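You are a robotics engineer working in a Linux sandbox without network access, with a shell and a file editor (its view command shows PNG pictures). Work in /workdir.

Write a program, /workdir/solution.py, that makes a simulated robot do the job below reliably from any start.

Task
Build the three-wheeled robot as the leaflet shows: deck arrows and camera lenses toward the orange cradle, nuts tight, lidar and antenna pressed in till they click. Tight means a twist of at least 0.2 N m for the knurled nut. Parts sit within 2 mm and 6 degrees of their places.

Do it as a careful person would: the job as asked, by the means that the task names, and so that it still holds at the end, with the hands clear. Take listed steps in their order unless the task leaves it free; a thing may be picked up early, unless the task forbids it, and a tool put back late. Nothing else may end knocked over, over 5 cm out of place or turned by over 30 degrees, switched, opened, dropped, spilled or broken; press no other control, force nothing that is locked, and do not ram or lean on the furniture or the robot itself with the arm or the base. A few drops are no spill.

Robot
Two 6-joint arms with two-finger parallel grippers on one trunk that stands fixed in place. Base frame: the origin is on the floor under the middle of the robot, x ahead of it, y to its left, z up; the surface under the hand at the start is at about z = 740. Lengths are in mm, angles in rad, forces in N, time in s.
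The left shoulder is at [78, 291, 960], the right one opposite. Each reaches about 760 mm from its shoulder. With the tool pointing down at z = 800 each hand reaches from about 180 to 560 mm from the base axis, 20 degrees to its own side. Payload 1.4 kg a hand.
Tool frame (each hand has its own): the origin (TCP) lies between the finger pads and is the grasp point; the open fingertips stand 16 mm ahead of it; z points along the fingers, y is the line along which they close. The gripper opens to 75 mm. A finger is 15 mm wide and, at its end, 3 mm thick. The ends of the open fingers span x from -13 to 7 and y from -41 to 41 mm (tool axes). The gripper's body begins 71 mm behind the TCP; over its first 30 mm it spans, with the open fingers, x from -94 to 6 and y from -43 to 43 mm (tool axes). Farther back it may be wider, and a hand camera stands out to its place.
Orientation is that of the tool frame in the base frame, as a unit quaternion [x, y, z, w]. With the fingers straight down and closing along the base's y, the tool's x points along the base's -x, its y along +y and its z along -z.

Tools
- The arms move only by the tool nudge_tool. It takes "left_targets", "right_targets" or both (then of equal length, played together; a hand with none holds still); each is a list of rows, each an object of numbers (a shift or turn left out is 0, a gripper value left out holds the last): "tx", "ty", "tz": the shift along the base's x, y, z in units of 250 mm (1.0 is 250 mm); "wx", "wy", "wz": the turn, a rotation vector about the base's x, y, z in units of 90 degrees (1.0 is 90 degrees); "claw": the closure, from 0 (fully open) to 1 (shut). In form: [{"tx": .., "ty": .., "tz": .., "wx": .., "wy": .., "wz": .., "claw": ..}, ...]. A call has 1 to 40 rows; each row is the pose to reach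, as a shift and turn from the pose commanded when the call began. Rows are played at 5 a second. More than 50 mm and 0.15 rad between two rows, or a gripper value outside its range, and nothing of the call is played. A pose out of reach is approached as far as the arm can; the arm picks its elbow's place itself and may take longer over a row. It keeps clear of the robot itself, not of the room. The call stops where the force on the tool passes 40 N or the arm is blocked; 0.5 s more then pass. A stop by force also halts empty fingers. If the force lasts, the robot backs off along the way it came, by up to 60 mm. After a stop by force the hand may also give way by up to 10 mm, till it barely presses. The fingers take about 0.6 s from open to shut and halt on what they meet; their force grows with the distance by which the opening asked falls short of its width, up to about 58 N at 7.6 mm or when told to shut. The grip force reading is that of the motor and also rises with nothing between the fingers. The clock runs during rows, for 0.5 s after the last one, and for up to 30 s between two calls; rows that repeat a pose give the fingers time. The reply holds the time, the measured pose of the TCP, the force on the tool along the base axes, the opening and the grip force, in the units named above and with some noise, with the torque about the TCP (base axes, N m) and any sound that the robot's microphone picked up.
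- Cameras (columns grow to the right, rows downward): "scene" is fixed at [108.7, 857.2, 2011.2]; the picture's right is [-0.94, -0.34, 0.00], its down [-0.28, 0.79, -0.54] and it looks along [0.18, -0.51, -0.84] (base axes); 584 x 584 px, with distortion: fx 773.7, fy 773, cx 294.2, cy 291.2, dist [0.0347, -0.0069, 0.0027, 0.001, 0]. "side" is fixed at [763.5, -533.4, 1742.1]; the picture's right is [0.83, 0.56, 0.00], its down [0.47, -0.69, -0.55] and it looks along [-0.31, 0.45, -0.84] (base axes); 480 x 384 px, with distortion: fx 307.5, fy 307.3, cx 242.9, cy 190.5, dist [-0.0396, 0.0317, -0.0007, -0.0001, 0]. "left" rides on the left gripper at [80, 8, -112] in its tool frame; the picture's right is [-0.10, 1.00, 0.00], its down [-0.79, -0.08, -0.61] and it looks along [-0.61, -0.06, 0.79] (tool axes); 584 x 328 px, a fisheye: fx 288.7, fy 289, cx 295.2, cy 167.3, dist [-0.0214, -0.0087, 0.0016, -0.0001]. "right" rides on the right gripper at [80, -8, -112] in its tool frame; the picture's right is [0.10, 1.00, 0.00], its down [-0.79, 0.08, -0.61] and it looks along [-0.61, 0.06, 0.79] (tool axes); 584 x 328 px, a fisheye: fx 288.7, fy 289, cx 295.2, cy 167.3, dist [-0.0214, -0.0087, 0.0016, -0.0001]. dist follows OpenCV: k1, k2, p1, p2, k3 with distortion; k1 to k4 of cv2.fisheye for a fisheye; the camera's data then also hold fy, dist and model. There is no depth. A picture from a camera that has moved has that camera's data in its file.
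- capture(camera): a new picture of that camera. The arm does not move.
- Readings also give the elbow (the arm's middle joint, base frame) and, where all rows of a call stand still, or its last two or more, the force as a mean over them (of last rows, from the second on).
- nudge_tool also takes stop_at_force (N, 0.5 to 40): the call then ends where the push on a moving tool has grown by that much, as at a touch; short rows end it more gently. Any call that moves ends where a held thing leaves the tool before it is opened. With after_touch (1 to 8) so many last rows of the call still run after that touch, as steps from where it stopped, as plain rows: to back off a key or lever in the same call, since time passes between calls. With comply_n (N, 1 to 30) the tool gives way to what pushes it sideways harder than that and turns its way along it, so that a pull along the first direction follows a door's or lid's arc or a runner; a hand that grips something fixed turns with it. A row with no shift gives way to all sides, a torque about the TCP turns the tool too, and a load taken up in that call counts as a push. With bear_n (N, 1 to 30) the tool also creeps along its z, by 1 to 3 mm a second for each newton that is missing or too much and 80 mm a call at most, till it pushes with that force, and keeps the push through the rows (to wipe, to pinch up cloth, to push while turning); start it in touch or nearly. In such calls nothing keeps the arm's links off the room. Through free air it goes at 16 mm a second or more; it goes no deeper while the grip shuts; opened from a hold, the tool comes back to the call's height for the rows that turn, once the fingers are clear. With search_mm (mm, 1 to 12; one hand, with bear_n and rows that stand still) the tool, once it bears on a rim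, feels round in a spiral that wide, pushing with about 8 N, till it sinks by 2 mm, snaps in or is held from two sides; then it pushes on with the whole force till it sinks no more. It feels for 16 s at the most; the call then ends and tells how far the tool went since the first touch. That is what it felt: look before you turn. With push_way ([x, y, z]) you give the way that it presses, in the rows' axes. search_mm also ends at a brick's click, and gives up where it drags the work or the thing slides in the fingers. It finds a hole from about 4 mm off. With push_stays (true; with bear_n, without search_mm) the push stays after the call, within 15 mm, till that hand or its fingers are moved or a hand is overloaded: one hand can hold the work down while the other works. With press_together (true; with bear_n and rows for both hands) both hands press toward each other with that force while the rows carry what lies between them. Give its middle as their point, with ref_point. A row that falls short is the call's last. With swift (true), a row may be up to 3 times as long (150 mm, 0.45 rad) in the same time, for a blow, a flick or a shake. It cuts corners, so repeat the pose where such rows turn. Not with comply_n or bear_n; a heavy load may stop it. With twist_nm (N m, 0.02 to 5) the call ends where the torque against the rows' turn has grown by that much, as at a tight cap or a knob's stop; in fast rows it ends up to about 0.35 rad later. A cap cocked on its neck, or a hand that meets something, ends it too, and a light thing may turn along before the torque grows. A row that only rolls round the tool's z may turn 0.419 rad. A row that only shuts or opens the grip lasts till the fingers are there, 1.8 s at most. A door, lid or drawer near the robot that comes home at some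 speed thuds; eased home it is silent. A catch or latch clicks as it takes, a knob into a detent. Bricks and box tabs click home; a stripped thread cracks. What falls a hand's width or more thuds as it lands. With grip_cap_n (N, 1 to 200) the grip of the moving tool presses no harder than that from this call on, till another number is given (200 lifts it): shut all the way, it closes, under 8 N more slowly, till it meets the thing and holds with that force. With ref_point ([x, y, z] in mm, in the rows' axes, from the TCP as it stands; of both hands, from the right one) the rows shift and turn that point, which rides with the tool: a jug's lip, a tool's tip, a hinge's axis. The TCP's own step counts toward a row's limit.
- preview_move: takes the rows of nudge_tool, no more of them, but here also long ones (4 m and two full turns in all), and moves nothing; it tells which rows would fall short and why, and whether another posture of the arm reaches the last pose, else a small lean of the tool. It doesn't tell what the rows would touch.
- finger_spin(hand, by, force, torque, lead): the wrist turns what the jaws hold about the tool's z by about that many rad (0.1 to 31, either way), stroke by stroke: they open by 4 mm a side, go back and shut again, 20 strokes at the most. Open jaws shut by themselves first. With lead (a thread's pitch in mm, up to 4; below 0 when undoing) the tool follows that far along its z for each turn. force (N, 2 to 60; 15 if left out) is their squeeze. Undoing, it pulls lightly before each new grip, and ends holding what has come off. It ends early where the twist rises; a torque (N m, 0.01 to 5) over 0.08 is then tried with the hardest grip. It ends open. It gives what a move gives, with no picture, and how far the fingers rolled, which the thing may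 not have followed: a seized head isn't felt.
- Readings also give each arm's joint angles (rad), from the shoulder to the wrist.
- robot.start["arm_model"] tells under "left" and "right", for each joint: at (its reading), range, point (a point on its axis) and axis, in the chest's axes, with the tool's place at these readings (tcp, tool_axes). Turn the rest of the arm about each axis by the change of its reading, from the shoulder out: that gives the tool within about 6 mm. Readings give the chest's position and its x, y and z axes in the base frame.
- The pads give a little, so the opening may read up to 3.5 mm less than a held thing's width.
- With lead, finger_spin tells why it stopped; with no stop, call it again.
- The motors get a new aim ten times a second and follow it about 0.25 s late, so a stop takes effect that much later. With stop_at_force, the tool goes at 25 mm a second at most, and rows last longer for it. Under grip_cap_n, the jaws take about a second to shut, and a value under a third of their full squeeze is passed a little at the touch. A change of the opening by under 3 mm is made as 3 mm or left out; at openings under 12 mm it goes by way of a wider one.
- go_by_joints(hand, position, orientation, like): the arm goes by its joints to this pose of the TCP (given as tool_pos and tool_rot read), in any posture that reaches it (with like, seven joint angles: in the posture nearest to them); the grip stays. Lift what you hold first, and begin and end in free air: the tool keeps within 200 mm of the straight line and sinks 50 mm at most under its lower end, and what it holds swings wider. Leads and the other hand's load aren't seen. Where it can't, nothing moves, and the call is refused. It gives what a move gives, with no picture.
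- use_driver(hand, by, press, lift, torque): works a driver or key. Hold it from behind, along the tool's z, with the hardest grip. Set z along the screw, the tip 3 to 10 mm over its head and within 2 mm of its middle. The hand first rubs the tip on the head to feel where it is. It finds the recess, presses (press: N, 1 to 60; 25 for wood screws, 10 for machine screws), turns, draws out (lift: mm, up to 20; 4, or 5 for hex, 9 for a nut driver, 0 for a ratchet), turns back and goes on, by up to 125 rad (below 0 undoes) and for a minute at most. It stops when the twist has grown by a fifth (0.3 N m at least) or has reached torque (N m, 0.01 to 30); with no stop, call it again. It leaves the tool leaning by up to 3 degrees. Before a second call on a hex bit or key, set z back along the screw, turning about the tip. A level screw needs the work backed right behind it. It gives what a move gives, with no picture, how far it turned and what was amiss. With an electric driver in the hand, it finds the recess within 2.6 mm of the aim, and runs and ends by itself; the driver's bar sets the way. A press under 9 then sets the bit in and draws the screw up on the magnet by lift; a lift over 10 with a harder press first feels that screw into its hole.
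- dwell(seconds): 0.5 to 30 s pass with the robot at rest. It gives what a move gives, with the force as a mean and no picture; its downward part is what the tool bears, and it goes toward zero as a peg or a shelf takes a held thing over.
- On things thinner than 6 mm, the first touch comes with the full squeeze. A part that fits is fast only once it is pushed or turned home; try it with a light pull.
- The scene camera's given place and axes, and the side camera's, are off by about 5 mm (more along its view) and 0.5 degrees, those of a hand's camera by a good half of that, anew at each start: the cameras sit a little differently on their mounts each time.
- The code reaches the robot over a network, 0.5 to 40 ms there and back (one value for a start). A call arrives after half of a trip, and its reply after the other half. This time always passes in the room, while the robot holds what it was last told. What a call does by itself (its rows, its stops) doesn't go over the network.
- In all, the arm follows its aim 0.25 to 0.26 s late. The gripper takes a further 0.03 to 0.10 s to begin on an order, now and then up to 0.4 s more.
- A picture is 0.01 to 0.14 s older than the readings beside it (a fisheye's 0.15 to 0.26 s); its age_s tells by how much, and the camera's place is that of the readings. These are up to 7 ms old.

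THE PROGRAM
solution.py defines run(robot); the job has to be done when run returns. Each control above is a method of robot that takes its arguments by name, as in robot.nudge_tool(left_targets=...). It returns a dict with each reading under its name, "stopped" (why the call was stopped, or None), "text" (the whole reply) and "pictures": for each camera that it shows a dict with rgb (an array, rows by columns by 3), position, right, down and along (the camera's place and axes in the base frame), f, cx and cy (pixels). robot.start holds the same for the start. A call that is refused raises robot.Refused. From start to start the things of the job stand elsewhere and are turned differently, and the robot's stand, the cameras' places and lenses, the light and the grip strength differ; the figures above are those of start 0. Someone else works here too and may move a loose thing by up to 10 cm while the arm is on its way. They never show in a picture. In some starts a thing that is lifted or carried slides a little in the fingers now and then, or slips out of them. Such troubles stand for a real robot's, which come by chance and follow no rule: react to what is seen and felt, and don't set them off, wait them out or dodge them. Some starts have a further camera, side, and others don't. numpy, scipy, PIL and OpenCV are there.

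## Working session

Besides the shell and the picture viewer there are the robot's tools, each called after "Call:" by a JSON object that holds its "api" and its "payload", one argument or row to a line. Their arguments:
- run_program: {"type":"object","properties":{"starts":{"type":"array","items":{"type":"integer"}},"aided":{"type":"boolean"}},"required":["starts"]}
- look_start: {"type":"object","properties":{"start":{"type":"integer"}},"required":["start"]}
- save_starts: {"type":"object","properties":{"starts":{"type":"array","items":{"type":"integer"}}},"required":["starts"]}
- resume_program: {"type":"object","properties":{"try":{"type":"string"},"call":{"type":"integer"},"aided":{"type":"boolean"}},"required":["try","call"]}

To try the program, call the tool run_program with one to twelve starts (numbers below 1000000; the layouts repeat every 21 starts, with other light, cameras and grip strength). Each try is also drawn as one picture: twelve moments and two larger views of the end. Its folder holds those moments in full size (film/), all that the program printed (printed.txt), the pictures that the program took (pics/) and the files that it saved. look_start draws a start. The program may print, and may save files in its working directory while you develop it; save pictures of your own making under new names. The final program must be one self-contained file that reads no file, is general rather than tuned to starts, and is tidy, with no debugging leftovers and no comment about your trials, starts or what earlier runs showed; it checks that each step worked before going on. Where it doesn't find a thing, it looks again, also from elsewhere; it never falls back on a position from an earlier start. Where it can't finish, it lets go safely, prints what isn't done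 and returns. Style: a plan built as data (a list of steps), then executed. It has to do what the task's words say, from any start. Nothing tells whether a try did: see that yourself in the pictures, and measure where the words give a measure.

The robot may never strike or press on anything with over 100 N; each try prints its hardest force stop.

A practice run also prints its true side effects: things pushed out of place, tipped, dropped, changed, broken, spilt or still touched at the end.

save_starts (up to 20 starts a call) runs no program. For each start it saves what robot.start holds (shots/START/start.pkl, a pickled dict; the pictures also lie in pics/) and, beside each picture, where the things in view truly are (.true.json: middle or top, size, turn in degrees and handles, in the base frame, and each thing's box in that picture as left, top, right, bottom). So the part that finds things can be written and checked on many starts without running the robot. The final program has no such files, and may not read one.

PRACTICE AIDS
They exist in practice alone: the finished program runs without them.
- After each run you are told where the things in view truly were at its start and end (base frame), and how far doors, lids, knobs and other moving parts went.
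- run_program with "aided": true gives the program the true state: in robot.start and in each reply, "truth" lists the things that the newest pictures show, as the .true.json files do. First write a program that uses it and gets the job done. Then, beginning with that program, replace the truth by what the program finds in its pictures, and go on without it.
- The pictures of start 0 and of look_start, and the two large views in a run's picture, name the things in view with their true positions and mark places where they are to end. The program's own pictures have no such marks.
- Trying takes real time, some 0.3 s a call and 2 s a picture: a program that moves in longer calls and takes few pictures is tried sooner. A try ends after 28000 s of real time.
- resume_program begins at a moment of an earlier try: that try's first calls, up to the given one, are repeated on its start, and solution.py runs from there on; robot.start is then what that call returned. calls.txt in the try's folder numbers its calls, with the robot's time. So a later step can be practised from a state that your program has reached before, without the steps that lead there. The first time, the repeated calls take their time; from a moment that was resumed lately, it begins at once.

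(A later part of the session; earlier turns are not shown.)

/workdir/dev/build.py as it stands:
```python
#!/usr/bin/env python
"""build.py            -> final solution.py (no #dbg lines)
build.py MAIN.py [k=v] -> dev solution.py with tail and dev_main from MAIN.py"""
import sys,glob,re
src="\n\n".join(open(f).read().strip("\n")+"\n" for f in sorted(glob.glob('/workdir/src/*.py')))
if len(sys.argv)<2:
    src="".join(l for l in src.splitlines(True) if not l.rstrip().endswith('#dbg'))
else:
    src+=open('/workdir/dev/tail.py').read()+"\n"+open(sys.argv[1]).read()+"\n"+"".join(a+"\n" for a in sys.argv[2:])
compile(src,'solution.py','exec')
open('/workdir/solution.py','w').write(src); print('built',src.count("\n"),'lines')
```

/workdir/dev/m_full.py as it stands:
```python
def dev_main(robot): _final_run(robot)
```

```bash
cd /workdir; cat src/f_arm.py src/g_space.py
```

```text
# ---------------------------------------------------------------- moving the arms

OPEN, SHUT = 75.0, 1.0
STIFFNESS = np.array([80.0, 80, 80, 10, 10, 10])
# How far the joints trail their aims: against their motion, then for each N m of load against their motion and at rest.
DRAG, LOADED_DRAG, DROOP = radians([(0.36, 0.29, 0.2, 0.78, 0.78, 0.78), (0, 0.14, 0.18, 0.55, 1.1, 0), (0, -0.03, -0.05, -0.27, -0.86, 0)])
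SCATTER = radians([0.06, 0.15, 0.12, 0.15, 0.12, 0.12])


class Trouble(Exception):
    """Something did not go as meant; the step may be tried again."""


def backed(tools, distance):
    """The tool poses drawn back as nearly straight up as the open fingers can without sweeping sideways."""
    closing = tools[..., :3, 1]
    return pose(at=distance * unit(UP - closing * closing[..., 2:])) @ tools


class Friction:
    """Learns how far an arm's joints trail their aims: a factor on each one's drag and droop, and the weight in the hand."""

    def __init__(self, hand):
        self.hand, self.factors, self.cov = hand, np.r_[np.ones(12), 0], np.diag(np.repeat([0.15, 0.5, 0], [6, 6, 1]) ** 2)

    def terms(self, joints, ways):
        load, lift = gravity_load(self.hand, joints), jacobian(self.hand, joints, tool_at(self.hand, joints)[:3, 3])[2]
        return np.c_[np.diag(ways * (DRAG + LOADED_DRAG * abs(load))), np.diag(DROOP * load), lift / 1000 / STIFFNESS]

    def lag(self, joints, ways=0):
        return self.terms(joints, ways) @ self.factors

    def weigh(self, weight):
        self.factors[-1], self.cov[-1], self.cov[:, -1] = weight, 0, 0
        self.cov[-1, -1] = (0.5 * weight) ** 2

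    def learn(self, joints, ways, lag):
        """Takes in the lags after a slow move. Folding or stretching the arm hardly moves the tool, and is followed loosely."""
        moved, folding = ways != 0, radians([0, 0.35, -0.8, 0.65, 0, 0])
        terms, noise = self.terms(joints, ways)[moved], (np.diag(1.7 * SCATTER) ** 2 + np.outer(folding, folding))[moved][:, moved]
        surprise = np.clip(lag[moved] - terms @ self.factors, -0.025, 0.025)
        gain = self.cov @ terms.T @ np.linalg.inv(terms @ self.cov @ terms.T + noise)
        self.factors += gain @ surprise
        self.cov += np.diag(np.repeat([0.015, 0.05, 0], [6, 6, 1]) ** 2) - gain @ terms @ self.cov


class Arm:
    """Drives one arm by its joints. Friction makes each joint trail its aim, so the aim leads by what was learnt of that."""

    def __init__(self, rig, hand):
        self.rig, self.sight, self.hand = rig, rig.sight, hand
        self.aim, self.friction, self.stopped = self.reading, Friction(hand), False

    @property
    def reading(self):
        return self.sight.postures[self.hand].joints

    @property
    def joints(self):
        return self.sight.joints(self.hand)

    @property
    def tool(self):
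        return self.sight.tool(self.hand)

    @property
    def opening(self):
        return self.sight.openings[self.hand]

    @property
    def load(self):
        return next((body for body in self.sight.bodies if body.hand == self.hand), None)

    def joints_for(self, tools):
        return joints_for(self.hand, inverse(self.sight.stand(self.hand)) @ tools, self.sight.longer(self.hand))

    def tool_at(self, joints):
        return self.sight.stand(self.hand) @ tool_at(self.hand, joints, self.sight.longer(self.hand))

    def jacobian(self, point):
        stand = self.sight.stand(self.hand)
        return twist_axes(stand) @ jacobian(self.hand, self.joints, carry(inverse(stand), point), self.sight.longer(self.hand))

    def give(self, point):
        """How far the aims have to lead for each newton with which this point is to push down."""
        return -self.jacobian(point)[2] / 1000 / STIFFNESS

    def outward(self, point):
        return unit((point - arm_base(self.hand)) * (1, 1, 0))

    def room(self, joints):
        """How far each joint is from its limits, the elbow also from full stretch."""
        read = joints - self.sight.belief.values[self.hand, "zero"]
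        room = np.minimum(np.minimum(read, joints) - JOINT_LOW, JOINT_HIGH - np.maximum(read, joints))
        room[..., 2] = np.minimum(room[..., 2], read[..., 2] - 0.42)
        return room

    def strain(self, joints):
        """A cost for postures near the joints' limits or at full stretch; infinite beyond."""
        room = self.room(joints)
        cost = (np.maximum(0.3 - room, 0) ** 2).sum(-1) * 15
        return np.where((room > 0.07).all(-1), cost, np.inf)

    def balls(self, joints, opening=None, loaded=True):
        """The balls of hand, load and arm at these postures."""
        local = hand_balls(self.hand, self.opening if opening is None else opening)
        if loaded and self.load:
            skin = carry(self.sight.belief.values[self.load], self.load.shape.skin[:int(20 + 2 * self.load.shape.radius)])
            local = np.vstack([local, np.c_[skin, np.full(len(skin), 3)]])
        links = link_balls(self.hand, joints)
        links[..., :3] = carry(self.sight.stand(self.hand), links[..., :3])
        return np.concatenate([placed(self.tool_at(joints), local), links], -2)

    def play(self, rows, openings, **options):
        """Plays rows of aims, and the openings that are given by row."""
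        rows = np.clip(rows, np.maximum(JOINT_LOW + 0.01, (-9, -9, 0.33, -9, -9, -9)), JOINT_HIGH - 0.01)
        for first in range(0, len(rows), 40):
            start, targets = tool_at(self.hand, self.aim), []
            for row, self.aim in enumerate(rows[first:first + 40], first):
                twist = twist_between(start, tool_at(self.hand, self.aim)) / np.repeat([250, np.pi / 2], 3)
                targets.append(dict(zip(("tx", "ty", "tz", "wx", "wy", "wz"), twist.tolist())))
                if openings.get(row) is not None:
                    targets[-1]["claw"] = float(np.clip(1 - openings[row] / OPEN, 0, 1))
            reply = self.rig.take_in(self.rig.robot.nudge_tool(**{self.hand + "_targets": targets}, **options))
            short = [key for key in reply if "out of reach" in key]
            if reply["stopped"] or short:
                trailing = 0 if reply["stopped"] else self.sight.postures[self.hand].factors[self.hand, "play"]
                self.aim, self.stopped = self.reading + self.friction.lag(self.joints, trailing), True
                raise Trouble(f"the {self.hand} arm was stopped: {reply['stopped'] or short[0]}")

    def send(self, aims, pace=47, opening=None):
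        """Plays these aims, with as many rows between them as the pace (mm a row) asks for. The fingers move from half way on."""
        rows, last = [], self.aim
        for aim in aims:
            tools = tool_at(self.hand, np.linspace(last, aim, 9))
            speed = 8 * norm([twist_between(a, b).reshape(2, 3) for a, b in zip(tools, tools[1:])], axis=2).max(0)
            count = int(max(speed[0] / pace, speed[1] / min(0.14, pace / 150))) + 1
            rows += list(np.linspace(last, aim, count + 1)[1:])
            last = aim
        rows += [last] * (pace > 20)
        self.play(rows, {max(len(rows) - 2, 0) // 2: opening})

    def lead(self, path):
        """Aims that take the true joints along the path, and the way that each joint goes last."""
        play = self.sight.postures[self.hand].factors[self.hand, "play"]
        last, lag, ways, aims = self.joints, self.aim - self.reading, np.zeros(6), []
        for goal in path:
            moving = abs(goal - last) > 2e-4
            ways, play = (np.where(moving, np.sign(goal - last), old) for old in (ways, play))
            wanted = np.where(moving, self.friction.lag(goal, ways), lag)
            if not aims:
                turning = np.where(moving, self.friction.lag(last, ways), lag) - lag
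                aims += [self.aim + 0.85 * turning] * bool((abs(turning) > 0.007).any())
            aims.append(goal - self.sight.joint_error(self.sight.factors(self.hand, goal, play)) + wanted)
            last, lag = goal, wanted
        return aims, ways

    def follow(self, path, pace=47, touching=False, opening=None, push=0):
        """Moves the true joints along the path; slowly in free air, this also teaches how much they trail."""
        before, (aims, ways) = self.reading, self.lead(path)
        self.send(np.array(aims + aims[-1:]) + push, pace, opening)
        if pace <= 20 and not touching:
            self.friction.learn(self.joints, ways * ((self.reading - before) * ways > 0.002), self.aim - self.reading)

    def swing(self, path, opening):
        """Sets the fingers and goes on from the path's first posture at one a row. It aims wide of the bends, which the arm cuts."""
        aims = self.lead([*(path[1:-1] - 0.55 * np.diff(path, 2, axis=0)), path[-1]])[0]
        self.play([*aims, aims[-1]], {0: opening}, swift=True)

    def line(self, goal, step=12):
        """Joint angles along the straight way to this pose of the tool."""
        start = self.tool
        twist = twist_between(start, goal)
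        count = int(max(norm(twist[:3]) / step, norm(twist[3:]) / 0.1)) + 1
        path = self.joints_for(np.array([twisted(start, twist * (k + 1) / count) for k in range(count)]))
        if not np.isfinite(path).all():
            raise Trouble(f"the {self.hand} arm does not reach that far")
        return path

    def rise(self, height, pace=20):
        """Draws the hand back by this much, or as far as it reaches."""
        path = self.joints_for((shift(z=np.linspace(0, height, 8)[1:]) @ self.tool) if self.load
                               else np.array([backed(self.tool, part * height / 7) for part in range(1, 8)]))
        reached = (self.room(path) > 0.03).all(1)
        self.follow(path[reached] if reached.all() else [*path[reached], self.joints - (0, height / 500, 0, 0, 0, 0)], pace)

    def settle(self, goal, weights, tries, touching=False, usable=range(6)):
        """Brings the tool so near the goal that the weighted twist is under 1, moving as few joints as will do."""
        for _ in range(tries):
            miss = weights @ twist_between(self.tool, goal)
            if norm(miss) < 1:
                return True
            slopes = weights @ self.jacobian(self.tool[:3, 3])
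            choices = []
            for chosen in (list(chosen) for count in range(len(usable)) for chosen in itertools.combinations(usable, count + 1)):
                step, part = np.zeros(6), slopes[:, chosen]
                step[chosen] = np.linalg.solve(part.T @ part + 30 * np.eye(len(chosen)), part.T @ miss)
                choices.append((norm(miss - slopes @ step) ** 2 + norm(part * SCATTER[chosen]) ** 2, step))
            self.follow([self.joints + min(choices, key=lambda choice: choice[0])[1]], 10, touching)
        return norm(weights @ twist_between(self.tool, goal)) < 1

    def relax(self):
        """Puts each aim in the middle of its joint's dead band, so that the hand stays put when it lets go."""
        self.send([self.reading + self.friction.lag(self.joints)], pace=15)

    def reset(self):
        """Makes the aim known again after a stop, by sending the arm to where it is."""
        if self.stopped:
            reply, aim = self.rig.reply, self.reading
            with suppress(self.rig.robot.Refused):
                self.rig.take_in(self.rig.robot.go_by_joints(hand=self.hand, position=list(reply[self.hand + "_tool_pos"]),
                                                             orientation=list(reply[self.hand + "_tool_rot"]),
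                                                             like=list(reply[self.hand + "_joint angles"])))
                self.aim, self.stopped = aim, False

    def grip(self, opening):
        self.play([self.aim] * 2, {0: opening})


class Rig:
    """The robot: its readings, its cameras and its two arms."""

    def __init__(self, robot):
        self.robot, self.sight, self.clicks, self.floor = robot, Sight(), 0, BENCH + 140
        self.troubles = Trouble, robot.Refused, ValueError, LookupError
        self.take_in(robot.start)
        self.arms = {hand: Arm(self, hand) for hand in HANDS}
        self.fixed_cameras = [camera for camera in ("scene", "side") if camera in robot.start["pictures"]]

    def take_in(self, reply):
        """Reads the joints, made finer by the tool's pose, which is rounded less."""
        for hand in HANDS:
            read, side = reply[hand + "_joint angles"], SIDE[hand]
            joints = np.array([side * read[0], read[1], read[3], read[4], side * (read[5] - np.pi / 2), side * read[6]])
            tool = pose(Rotation.from_quat(reply[hand + "_tool_rot"]).as_matrix(), reply[hand + "_tool_pos"])
            weights = 1 / np.repeat([0.14, 0.001], 3)
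            slopes = jacobian(hand, joints, tool[:3, 3]) * weights[:, None]
            miss = twist_between(tool_at(hand, joints), tool) * weights
            joints += np.linalg.solve(slopes.T @ slopes + np.eye(6) / 0.0004 ** 2, slopes.T @ miss)
            self.sight.read(hand, joints, reply[hand + "_gripper_width"])
        self.reply, self.still = reply, False
        self.clicks += "snap" in reply["text"] or "click" in reply["text"]
        if (extra := [line for line in reply["text"].split("\n") if not line.startswith(("left_", "right_", "chest", "t:", "stops so far", "left joints", "right joints"))]): note("TEXT", extra)  #dbg
        return reply

    def rest(self):
        """Lets the joints come to rest."""
        if not self.still:
            self.take_in(self.robot.dwell(seconds=0.5))
            self.still = True

    def capture(self, camera):
        self.rest()
        return self.sight.take(camera, self.robot.capture(camera=camera)["pictures"][camera])

    def other(self, arm):
        return next(other for other in self.arms.values() if other is not arm)


# ---------------------------------------------------------------- room to move

FAR = 45.0
PARKED = {hand: np.array([-0.45 * SIDE[hand], -0.15, 1.75, 1.2, 0, 0]) for hand in HANDS}


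class Space:
    """What one arm must keep clear of: the bench, the bodies that it does not hold, and further balls."""

    def __init__(self, arm, skip=(), balls=np.zeros((0, 4))):
        self.arm, self.balls, self.things = arm, balls, []
        for body in arm.sight.bodies:
            if body.hand != arm.hand and body not in skip:
                frame = arm.sight.where(body)
                corners = carry(frame, body.shape.corners)
                self.things.append((body.shape, inverse(frame), corners.min(0) - FAR, corners.max(0) + FAR))

    @classmethod
    def beside(cls, arm, postures=None, skip=()):
        """The space that the other arm leaves, where it is and where it is going to be."""
        other = arm.rig.other(arm)
        balls = other.balls(np.array([other.joints, *([] if postures is None else postures)]), loaded=False)
        coarse = np.concatenate([balls[:, :-11:9], balls[:, -11:]], 1)
        return cls(arm, skip, coarse.reshape(-1, 4) + (0, 0, 0, 14 if postures is None else 32))

    def gaps(self, balls, floor=None):
        """How far each ball is from everything, up to FAR."""
        flat = balls.reshape(-1, 4).astype(np.float32)
        middles, radii = flat[:, :3], flat[:, 3]
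        gaps = np.minimum(middles[:, 2] - radii - (floor or self.arm.rig.floor), FAR)
        lows, highs = (middles - radii[:, None]).T.copy(), (middles + radii[:, None]).T.copy()
        lowest, highest = lows.min(1), highs.max(1)

        def within(low, high):
            if (lowest > high).any() or (highest < low).any():
                return []
            return np.flatnonzero(((highs > low[:, None]) & (lows < high[:, None])).all(0))

        for shape, back, low, high in self.things:
            near = within(low, high)
            if len(near):
                gaps[near] = np.minimum(gaps[near], shape.distance(carry(back, middles[near])) - radii[near])
        if len(self.balls):
            reach = self.balls[:, 3:] + FAR
            near = within((self.balls[:, :3] - reach).min(0), (self.balls[:, :3] + reach).max(0))
            if len(near):
                apart = (cdist(middles[near], self.balls[:, :3]) - self.balls[:, 3]).min(1)
                gaps[near] = np.minimum(gaps[near], apart - radii[near])
        return gaps.reshape(balls.shape[:-1])

    def clearance(self, postures, opening=None, loaded=True):
        """The least gap at each posture. The robot guards its trunk by the aims that it is given, so these keep off it too."""
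        arm = self.arm
        gaps = self.gaps(arm.balls(postures, opening, loaded)).min(-1)
        aimed = tool_at(arm.hand, postures + arm.reading - arm.joints)
        near = aimed[:, 0, 3] < 350
        if near.any():
            balls = placed(aimed[near], hand_balls(arm.hand, arm.opening if opening is None else opening)[::-3])
            trunk = SHAPES["trunk"].distance(balls[..., :3].reshape(-1, 3)).reshape(len(balls), -1) - balls[..., 3]
            gaps[near] = np.minimum(gaps[near], trunk.min(1) - 12)
        return gaps

    def route(self, goal, opening=None, wanted=22):
        """Joint angles from here to the goal, straight or by way of higher postures."""
        arm, random = self.arm, self.arm.sight.random
        start = arm.joints
        ends = self.clearance(np.array([start, goal]), opening)

        def raised(joints, height):
            higher = arm.joints_for(shift(z=height) @ arm.tool_at(joints))
            return higher if np.isfinite(arm.strain(higher)) else joints - (0, height / 450, 0, 0, 0, 0)

        def drawn_in(joints, share):
            return joints + share * (np.r_[joints[0], PARKED[arm.hand][1:4], joints[4:]] - joints)

        ways = [[], *([raised(start, a), raised(goal, b)] for a, b in
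                      ((50, 50), (100, 50), (50, 100), (100, 100), (160, 100), (100, 160), (160, 160), (220, 220)))]
        ways += [[raised(start, height), drawn_in(start, share), drawn_in(goal, share), raised(goal, height)]
                 for share in (0.6, 1) for height in (50, 120)]
        ways += [[start + (aside, -0.1, 0, 0, 0, 0), drawn_in(start, 0.7) + (aside, 0, 0, 0, 0, 0), raised(goal, 100)] for aside in (-0.25, 0.25)]
        ways += [[raised(start, random.uniform(0, 120)), drawn_in((start + goal) / 2, random.random()) + random.normal(0, 0.3, 6),
                  raised(goal, random.uniform(0, 120))] for _ in range(25)]
        best, best_lack = None, np.inf
        for way in ways:
            if way and not np.isfinite(arm.strain(np.array(way))[1:-1]).all():
                continue
            corners = np.array([start, *way, goal])
            counts = (abs(np.diff(corners, axis=0)) @ (550, 550, 400, 250, 170, 110) / 25).astype(int) + 1
            path = np.vstack([np.linspace(a, b, n + 1)[1:] for a, b, n in zip(corners, corners[1:], counts)])
            places = arm.tool_at(np.vstack([start, path]))[:, :3, 3]
            run = np.cumsum(norm(np.diff(places, axis=0), axis=1))
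            needed = np.minimum(wanted, np.minimum(ends[0] + 0.25 * run, ends[1] + 0.25 * (run[-1] - run)) - 2)
            lack = (needed - self.clearance(path, opening)).max()
            if lack < best_lack:
                best, best_lack = corners[1:], lack
            if lack <= 0:
                break
        if best_lack > 0.45 * wanted:
            raise Trouble(f"the {arm.hand} arm finds no way")
        return best

    def viewpoint(self, target, near, far, slope, unlike=(), roll=None, wanted=24):
        """A posture whose camera sees the target from about this slope, and from another side than these directions."""
        arm, count = self.arm, 4000
        low, high = np.array([(-25, -25, -45, -100, 19, -16), (25, 62, 45, 100, 29, 16)])
        heading, tilt, side, rolled, up, across = radians(arm.sight.random.uniform(low, high, (count, 6))).T
        heading += np.arctan2(*(target - arm_base(arm.hand))[1::-1])
        tools = turn("z", heading) @ turn("y", np.pi - tilt) @ turn("x", side) @ turn("z", rolled)
        ways = (tools @ turn("y", -up) @ turn("x", across))[:, :3, 2]
        distance = arm.sight.random.uniform(near, far, count)
        tools[:, :3, 3] = target - ways * distance[:, None] - tools[:, :3, :3] @ (80, -8 * SIDE[arm.hand], -112)
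        postures = arm.joints_for(tools)
        cost = (arm.strain(postures) + distance / 120 + 0.2 * norm(postures - arm.joints, axis=1)
                + ((np.arcsin(-ways[:, 2]) - radians(slope)) / 0.35) ** 2)
        cost += sum(3 * (ways @ other) ** 2 for other in unlike) + (0 if roll is None else 4 * (postures[:, 5] - roll) ** 2)
        order, best, least = np.argsort(cost)[:np.isfinite(cost).sum()], None, np.inf
        for first in range(0, min(len(order), 1200), 60):
            chunk = order[first:first + 60]
            if cost[chunk[0]] > least:
                break
            lines = target - ways[chunk, None] * np.linspace(45, distance[chunk], 14).T[..., None]
            hidden = self.gaps(np.concatenate([lines, np.full(lines.shape[:2] + (1,), 6)], -1), BENCH).min(1) < 0
            total = np.where(self.clearance(postures[chunk]) > wanted, cost[chunk] + 4 * hidden, np.inf)
            if total.min() < least:
                best, least = chunk[total.argmin()], total.min()
        if best is None:
            raise Trouble(f"the {arm.hand} hand finds no place to look from")
        return postures[best]


def park(arm):
    arm.reset()
    if abs(arm.joints - PARKED[arm.hand]).max() > 0.1:
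        arm.follow(Space.beside(arm).route(PARKED[arm.hand]))


def travel(arm, goal, opening=None):
    """Takes the arm to this posture; the other one makes way if need be."""
    if not np.isfinite(goal).all():
        raise Trouble(f"the {arm.hand} arm does not reach that far")
    arm.reset()
    other, path, widest = arm.rig.other(arm), None, max(arm.opening, opening or 0)
    if Space.beside(other, goal[None]).clearance(other.joints[None])[0] > 20:
        with suppress(Trouble):
            path = Space.beside(arm).route(goal, widest)
    if path is None:
        park(other)
        path = Space.beside(arm).route(goal, widest)
    arm.follow(path, opening=opening)
```

```bash
cd /workdir; python dev/build.py dev/m_full.py TIME_CAP=7200; rm -rf tmp/src_039; cp -r src tmp/src_039; cat dev/tail.py | head -120
```

```text
built 2703 lines


# ======================================================================== dev tail
import pickle, time, traceback, io, base64, zlib, os
np.set_printoptions(precision=2, suppress=True, linewidth=220)
_T0 = time.time(); _NOTES = []; _TAPE = None
def _fmt(a):
    if isinstance(a, (float, np.floating)): return f"{a:.2f}"
    if isinstance(a, (list, tuple)): return "(" + " ".join(_fmt(b) for b in a) + ")"
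    return str(a)
def note(*a):
    _NOTES.append(f"[{len(_TAPE.log) - 1 + _TAPE.base if _TAPE else 0} {time.time() - _T0:.0f}s] " + " ".join(_fmt(b) for b in a))
    if ECHO: print(_NOTES[-1])
ECHO = False; TIME_CAP = 5400; MAX_MISHAPS = 4
class Tape:
    def __init__(s, robot):
        s._r = robot; s.start = robot.start; s.Refused = robot.Refused; s.base = 0
        s.log = [("start", {}, s.slim(robot.start), 0)]; s.spent = 0
    def slim(s, r):
        r = dict(r)
        if "pictures" in r:
            r["pictures"] = {c: {**p, "rgb": cv2.imencode(".png", np.asarray(p["rgb"]))[1].tobytes()} for c, p in r["pictures"].items()}
        return r
    def __getattr__(s, name):
        def call(**kw):
            t = time.time()
            if t - _T0 > TIME_CAP: raise SystemExit("time cap")
            try: r = getattr(s._r, name)(**kw)
            except s.Refused as e:
                s.log.append((name, kw, {"refused": str(e)}, time.time() - t)); note("REFUSED", name, e); raise
            s.log.append((name, kw, s.slim(r), time.time() - t)); s.spent += time.time() - t
            return r
        return call
class _P(pickle.Pickler):
    def persistent_id(s, o):
        if isinstance(o, type) and globals().get(o.__name__) is o and o.__module__ == Trouble.__module__: return ("g", o.__name__)
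        if isinstance(o, Shape):
            for k, v in SHAPES.items():
                if v is o: return ("s", k)
        if isinstance(o, Tape) or _TAPE and o is _TAPE.Refused: return ("r", 0)
class _U(pickle.Unpickler):
    def persistent_load(s, i): return globals()[i[1]] if i[0] == "g" else SHAPES[i[1]] if i[0] == "s" else _TAPE
def freeze(o):
    f = io.BytesIO(); _P(f).dump(o); return zlib.compress(f.getvalue(), 1)
def thaw(b):
    o = _U(io.BytesIO(zlib.decompress(b))).load()
    if isinstance(o, Eyes):
        for h in HANDS:
            if "BUILD_ERRORS" in globals() and (h, "length") not in o.sight.belief.values: o.sight.belief.put((h, "length"), np.zeros(6), BUILD_ERRORS["length"])
        o.rig.troubles = (Trouble, ValueError, LookupError) + ((_TAPE.Refused,) if _TAPE else ())
    return o
def checkpoint(o, name=""):
    if SAVE:
        n = len(_TAPE.log) - 1 + _TAPE.base
        open(f"state_{n}.bin", "wb").write(freeze(o)); note("checkpoint", name)
SAVE = True
_final_run = globals().get("run")
def run(robot):
    global _TAPE
    _TAPE = Tape(robot)
    try: dev_main(_TAPE)
    except BaseException:
        note(traceback.format_exc()); print(traceback.format_exc()[-300:])
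    finally:
        pickle.dump(_TAPE.log, open("tape.pkl", "wb")); open("notes.txt", "w").write("\n".join(_NOTES) + "\n")
        print(f"calls {len(_TAPE.log) - 1} pics {sum(e[0] == 'capture' for e in _TAPE.log)} real {time.time() - _T0:.0f}s in calls {_TAPE.spent:.0f}s")
```

Call:
{"api": "run_program", "payload": {
  "starts": [138]
}}

```text
start 138: the program ran to its end; ended at 51 s after 27 calls; force stops 0; side effects: none; picture: runs/039_start138/film.png
truly, at the start (base frame, mm): drive unit middle [241.0, 390.0, 771.0], turned 180.0 degrees; drive unit middle [282.0, 250.0, 761.0], turned 93.0 degrees; drive unit middle [203.0, 150.0, 761.0], turned -86.0 degrees; short spacer middle [528.0, 3.0, 755.0], turned 99.0 degrees; short spacer middle [455.0, -314.0, 747.0], turned 174.0 degrees; short spacer middle [305.0, -242.0, 755.0], turned 117.0 degrees; long spacer middle [293.0, -310.0, 765.0], turned -78.0 degrees; long spacer middle [540.0, -296.0, 765.0], turned -65.0 degrees; long spacer middle [515.0, -433.0, 765.0], turned 70.0 degrees; lower deck middle [452.0, 271.0, 760.0], turned 169.0 degrees; upper deck middle [420.0, -205.0, 761.0], turned -90.0 degrees; robot battery middle [272.0, 478.0, 755.0], turned -144.0 degrees; robot computer middle [527.0, 445.0, 751.0], turned -178.0 degrees; stereo camera middle [276.0, -156.0, 754.0], turned 14.0 degrees; knurled nut middle [240.0, -33.0, 748.0], turned 3.0 degrees; knurled nut middle [574.0, -84.0, 748.0], turned 116.0 degrees
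truly, at the end (base frame, mm): drive unit middle [241.0, 390.0, 771.0], turned 180.0 degrees; drive unit middle [282.0, 250.0, 761.0], turned 93.0 degrees; drive unit middle [203.0, 150.0, 761.0], turned -86.0 degrees; short spacer middle [528.0, 3.0, 755.0], turned 99.0 degrees; short spacer middle [455.0, -314.0, 747.0], turned 174.0 degrees; short spacer middle [305.0, -242.0, 755.0], turned 117.0 degrees; long spacer middle [293.0, -310.0, 765.0], turned -78.0 degrees; long spacer middle [540.0, -296.0, 765.0], turned -65.0 degrees; long spacer middle [515.0, -433.0, 765.0], turned 70.0 degrees; lower deck middle [452.0, 271.0, 760.0], turned 169.0 degrees; upper deck middle [420.0, -205.0, 761.0], turned -90.0 degrees; robot battery middle [272.0, 478.0, 755.0], turned -144.0 degrees; robot computer middle [527.0, 445.0, 751.0], turned -178.0 degrees; stereo camera middle [276.0, -156.0, 754.0], turned 14.0 degrees; knurled nut middle [240.0, -33.0, 748.0], turned 3.0 degrees; knurled nut middle [574.0, -84.0, 748.0], turned 116.0 degrees
Giving up: the chassis is not to be seen.
Not fitted: drive unit, drive unit, drive unit, short spacer, short spacer, short spacer, lower deck, computer, battery, long spacer, long spacer, long spacer, upper deck, nut, nut, nut, antenna, lidar, stereo camera
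calls 27 pics 8 real 52s in calls 32s
```

```bash
cd /workdir; cat runs/039_start138/notes.txt | cut -c1-230 | head -60; cat tmp/pics.py; cat tmp/k1.py; ls runs/039_start138/pics
```

```text
[6 10s]    fit left station 0.71 320 (2.09 9050.48) moved [-9.64 -5.53 -3.17  0.1   1.84 -1.36] sd [46.81 43.53 15.16  2.77  3.21  8.42]
[6 10s]    fit right station 0.04 316 (-2.26 4044.99) moved [-138.34  -47.07  -50.44   -5.88   11.24    1.5 ] sd [34.3  28.53 16.42  2.82  3.2   3.55]
[6 11s]    fit left station 0.70 320 (2.08 9032.27) moved [-9.88 -5.4  -2.87 -0.05  1.79 -1.27] sd [46.78 43.52 15.02  2.77  3.21  8.42]
[6 11s]    fit right station 0.04 320 (-2.23 4050.58) moved [-137.41  -50.63  -47.99   -5.91   11.02    2.08] sd [34.16 28.46 16.19  2.82  3.2   3.55]
[6 11s]    fit left station 0.69 320 (2.09 9017.98) moved [-9.73 -5.64 -3.13 -0.14  1.8  -1.2 ] sd [46.8  43.53 15.01  2.77  3.21  8.42]
[6 11s]    fit right station 0.03 308 (-2.54 3920.11) moved [-152.66  -43.43  -43.89   -4.77   11.95    0.28] sd [34.18 28.52 16.06  2.84  3.2   3.55]
[6 12s]    fit left station 0.68 320 (2.09 9056.94) moved [-9.66 -5.46 -3.18  0.06  1.77 -1.37] sd [46.81 43.55 15.18  2.77  3.21  8.42]
[6 12s]    fit right station 0.04 320 (-2.47 4435.04) moved [-149.06  -40.19  -38.18   -4.28   11.03    1.46] sd [34.13 28.43 15.96  2.83  3.2   3.55]
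[6 12s]    fit left station 0.68 320 (2.08 9057.01) moved [-9.63 -5.6  -3.11 -0.05  1.78 -1.29] sd [46.81 43.54 15.04  2.77  3.21  8.42]
[6 13s]    fit right station 0.05 320 (-2.21 4059.05) moved [-133.72  -51.3   -50.76   -6.01   11.      2.18] sd [34.36 28.54 16.74  2.82  3.21  3.55]
[6 13s]    fit left station 0.69 320 (2.11 8972.73) moved [-9.94 -5.27 -2.68  0.03  1.9  -1.26] sd [46.77 43.51 15.05  2.77  3.21  8.42]
[6 13s]    fit right station 0.11 248 (-2.39 2633.16) moved [-131.41  -82.38  -62.74   -9.27   10.88    3.  ] sd [34.2  28.55 16.51  2.81  3.22  3.55]
[13 22s]    fit left station 0.17 320 (0.87 8004.76) moved [ 16.97   7.94  -8.17   2.56   0.4  -15.42] sd [45.23 45.25 14.17  3.    2.99  8.42]
[13 22s]    fit right station 0.13 283 (0.98 3609.76) moved [75.55  3.22 12.78  0.57 -4.65 -4.35] sd [45.33 44.79  9.21  2.98  2.99  8.43]
[13 22s]    fit left station 0.17 320 (0.89 7369.86) moved [ -5.88   4.94 -10.71   1.41   1.98  -1.56] sd [45.2  45.21 13.74  3.02  2.98  8.42]
[13 22s]    fit right station 0.09 279 (1.54 3317.18) moved [ 65.64   1.78  15.08   1.77  -5.66 -11.88] sd [45.29 44.65  8.75  2.97  2.99  8.43]
[13 23s]    fit left station 0.16 320 (0.95 8104.19) moved [ 17.1    3.13  -9.45   1.04   1.12 -17.69] sd [45.19 45.28 14.04  3.01  2.98  8.42]
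[13 23s]    fit right station 0.10 285 (1.29 3673.69) moved [ 72.78   6.87  12.37   1.18  -4.17 -14.4 ] sd [45.29 44.8   9.27  2.98  2.99  8.43]
[13 23s]    fit left station 0.18 320 (0.98 7831.37) moved [ 16.08   0.46 -12.23   0.27   2.37 -18.6 ] sd [45.21 45.41 14.39  3.03  2.97  8.42]
[13 24s]    fit right station 0.10 262 (1.34 3024.59) moved [ 64.31   4.58   5.02   4.55  -5.2  -12.04] sd [45.33 44.71  9.18  2.99  2.97  8.43]
[13 24s]    fit left station 0.14 320 (0.83 7831.74) moved [  8.7   -2.87  -9.     2.53  -0.15 -17.79] sd [45.28 45.19 13.89  3.    2.99  8.42]
[13 24s]    fit right station 0.10 291 (1.24 3706.47) moved [ 73.25   6.83  12.6    1.    -4.2  -14.4 ] sd [45.31 44.85  9.42  2.98  2.99  8.43]
[13 24s]    fit left station 0.16 320 (0.92 7487.87) moved [ 19.82   9.37 -12.33   4.63  -0.07 -14.55] sd [45.27 45.19 15.01  2.99  3.01  8.42]
[13 25s]    fit right station 0.15 266 (1.14 3388.20) moved [ 52.07   4.73  14.91   6.05 -10.15 -17.05] sd [45.03 44.11  8.59  2.98  2.98  8.44]
[19 32s]    fit left station 0.63 320 (2.30 8904.64) moved [-0.33 -1.62 -1.04 -0.24  1.79 -1.07] sd [48.09 42.04 15.31  2.53  3.38  8.42]
[19 32s]    fit right station 0.08 320 (0.95 5432.16) moved [-13.28  -3.37   7.65   2.52  -3.03 -11.71] sd [47.55 41.76  7.9   2.51  3.38  8.43]
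[19 32s]    fit left station 0.67 320 (2.27 8937.28) moved [-0.42 -1.16 -0.19 -0.16  1.64 -1.03] sd [48.07 42.   15.02  2.53  3.39  8.42]
[19 33s]    fit right station 0.07 320 (0.84 5282.66) moved [-16.25  -8.66   8.4    1.62  -1.88  -4.35] sd [47.49 41.73  8.17  2.51  3.39  8.43]
[19 33s]    fit left station 0.67 320 (2.29 8925.95) moved [-0.43 -1.49 -0.58 -0.39  1.59 -1.02] sd [48.09 42.02 14.97  2.53  3.38  8.42]
[19 33s]    fit right station 0.09 320 (-1.86 7304.80) moved [  15.08 -105.71  -42.06  -11.77   -3.69    9.05] sd [36.01 25.41 16.46  2.47  3.45  3.57]
[19 34s]    fit right station 0.07 320 (1.02 5432.92) moved [-14.95  -5.1   11.01   2.56  -3.18 -11.97] sd [47.39 41.65  7.78  2.51  3.39  8.43]
[19 34s]    fit left station 0.69 320 (2.30 8927.27) moved [-0.38 -1.4  -0.61 -0.35  1.47 -1.1 ] sd [48.1  42.02 14.93  2.53  3.38  8.42]
[19 34s]    fit right station 0.08 320 (-2.36 3804.04) moved [-154.77  -22.07  -38.39   -3.32   11.9     1.72] sd [36.95 26.1  16.16  2.59  3.39  3.55]
[19 34s]    fit right station 0.08 320 (0.83 5815.57) moved [-17.64   0.02  14.15   0.09  -4.83 -12.89] sd [47.4  41.58  7.31  2.5   3.39  8.43]
[19 35s]    fit left station 0.67 320 (2.30 8920.15) moved [-0.4  -1.59 -0.85 -0.45  1.54 -1.1 ] sd [48.13 42.06 14.96  2.53  3.38  8.42]
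[19 35s]    fit right station 0.07 320 (-2.46 3910.95) moved [-153.76  -21.93  -40.44   -3.63   11.71    3.24] sd [37.05 26.15 16.34  2.59  3.39  3.55]
[19 35s]    fit right station 0.08 319 (0.95 5635.40) moved [-17.24  -4.47  12.82   3.61  -4.52 -11.84] sd [47.26 41.56  7.46  2.51  3.38  8.43]
[19 36s]    fit left station 0.65 320 (2.30 8920.45) moved [-0.39 -1.58 -0.79 -0.42  1.6  -1.06] sd [48.14 42.07 14.98  2.53  3.38  8.42]
[19 36s]    fit right station 0.04 320 (-1.10 7370.94) moved [  33.21 -160.59  -37.3   -14.56   -4.81    7.26] sd [35.3  25.14 15.2   2.46  3.48  3.55]
[19 36s]    fit right station 0.09 320 (0.92 5356.32) moved [-17.08  -5.33  11.51   2.55  -3.49 -10.29] sd [47.37 41.63  7.72  2.51  3.39  8.43]
[25 44s]    fit left station 0.68 320 (2.04 9049.94) moved [ 25.37 -18.84  -4.22   0.14   1.86  -1.16] sd [46.32 43.87 14.88  2.82  3.14  8.42]
[25 44s]    fit right station 0.03 320 (-2.51 4181.12) moved [-144.79  -48.45  -42.81   -5.37   11.05    1.72] sd [33.34 28.91 15.84  2.88  3.14  3.55]
[25 44s]    fit right station 0.08 295 (1.07 4000.74) moved [ -8.63  -1.98   7.51   1.52  -2.76 -14.24] sd [46.21 43.61  8.78  2.8   3.15  8.43]
[25 44s]    fit left station 0.13 320 (0.85 7636.58) moved [ 12.56  -3.9  -15.3    2.75   1.5  -18.99] sd [46.51 43.93 14.94  2.81  3.16  8.42]
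[25 45s]    fit right station 0.08 300 (0.66 3982.43) moved [-15.81  -4.11  12.6    0.87  -3.17 -15.78] sd [46.08 43.48  8.71  2.8   3.15  8.43]
[25 45s]    fit left station 0.13 320 (1.05 7720.14) moved [ 14.02 -11.04 -17.48   2.33   1.38 -18.08] sd [46.65 44.03 15.05  2.81  3.16  8.42]
[25 45s]    fit right station 0.07 302 (1.05 3895.04) moved [ -7.28  -1.02   5.01   1.78  -1.92 -14.57] sd [46.17 43.67  9.33  2.81  3.14  8.43]
[25 46s]    fit left station 0.19 320 (1.19 8860.43) moved [ 14.09 -13.2   -1.19   1.31  -1.1   -8.36] sd [46.34 43.69 13.42  2.8   3.16  8.42]
[25 46s]    fit right station 0.09 307 (0.69 4174.02) moved [-15.12  -3.54  11.72   1.89  -3.87 -15.94] sd [46.08 43.46  8.52  2.8   3.15  8.43]
[25 46s]    fit left station 0.69 320 (2.06 9048.29) moved [ 25.34 -18.87  -4.45   0.1    1.94  -1.17] sd [46.32 43.9  15.05  2.82  3.14  8.42]
[25 46s]    fit right station 0.05 320 (-2.50 3793.45) moved [-150.48  -57.99  -39.34   -6.72    9.21    5.59] sd [33.36 28.76 15.39  2.87  3.15  3.55]
[25 47s]    fit right station 0.07 303 (0.65 4003.42) moved [-16.26  -4.18  12.89   1.1   -3.34 -15.62] sd [46.07 43.47  8.69  2.8   3.15  8.43]
[25 47s]    fit left station 0.15 320 (1.07 8259.04) moved [  7.58  -7.21  -8.13   2.25  -0.25 -18.14] sd [46.43 43.79 13.88  2.8   3.16  8.42]
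[25 47s]    fit right station 0.08 293 (0.93 4056.18) moved [-10.73  -2.69   9.4    1.7   -3.01 -14.03] sd [46.14 43.57  8.93  2.81  3.15  8.43]
[25 47s] Traceback (most recent call last):
  File "solution.py", line 2617, in run
    hands.eyes.calibrate()
    ~~~~~~~~~~~~~~~~~~~~^^
  File "solution.py", line 1698, in calibrate
    raise Trouble("the chassis is not to be seen")
# pics.py RUN scale cols idx... : pictures of a tape by call number (resumed runs: offset by base)
exec(open('/workdir/dev/dv.py').read())
import re
run=sys.argv[1]; sc=float(sys.argv[2]); cols=int(sys.argv[3]); L=tape(run)
base=int(re.match(r'\[(\d+)',open(rundir(run)+'/notes.txt').read())[1]); base=base if base>20 else 0
caps=[i+base for i,e in enumerate(L) if e[0]=='capture']
want=[]
for a in sys.argv[4:]:
    lo,_,hi=a.partition('-'); want+=[c for c in caps if int(lo)<=c<=int(hi or lo)]
ims=[]
for c in want:
    cam=L[c-base][1]['camera']; im=L[c-base][2]['pictures'][cam]['rgb']
    im=cv2.resize((255*(im/255.)**.75).astype(np.uint8),None,fx=sc,fy=sc,interpolation=cv2.INTER_CUBIC); cv2.putText(im,f'{c} {cam}',(4,14),0,.5,(255,255,0),1); ims.append(im)
print(want); sheet(ims,cols)
import sys,re
exec(open('/workdir/dev/dv.py').read()); ECHO=False
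def note(*a): _NOTES.append(a)
for run in sys.argv[1].split(','):
    L=tape(run); out=[]
    for seed in range(int(sys.argv[2])):
        _NOTES.clear(); R=Replay(L,0,7); E=Eyes(Rig(R)); E.sight.random=np.random.default_rng(seed)
        try: E.calibrate()
        except (Replay.End,AssertionError): pass
        out.append((E.chassis is not None,[round(n[3],2) for n in _NOTES if n[0].strip()=='fit']))
    print(run,out)
000_left.json
000_left.png
000_right.json
000_right.png
000_scene.json
000_scene.png
000_side.json
000_side.png
004_left.json
004_left.png
007_right.json
007_right.png
011_left.json
011_left.png
016_right.json
016_right.png
020_left.json
020_left.png
023_right.json
023_right.png
027_left.json
027_left.png
030_right.json
030_right.png
```

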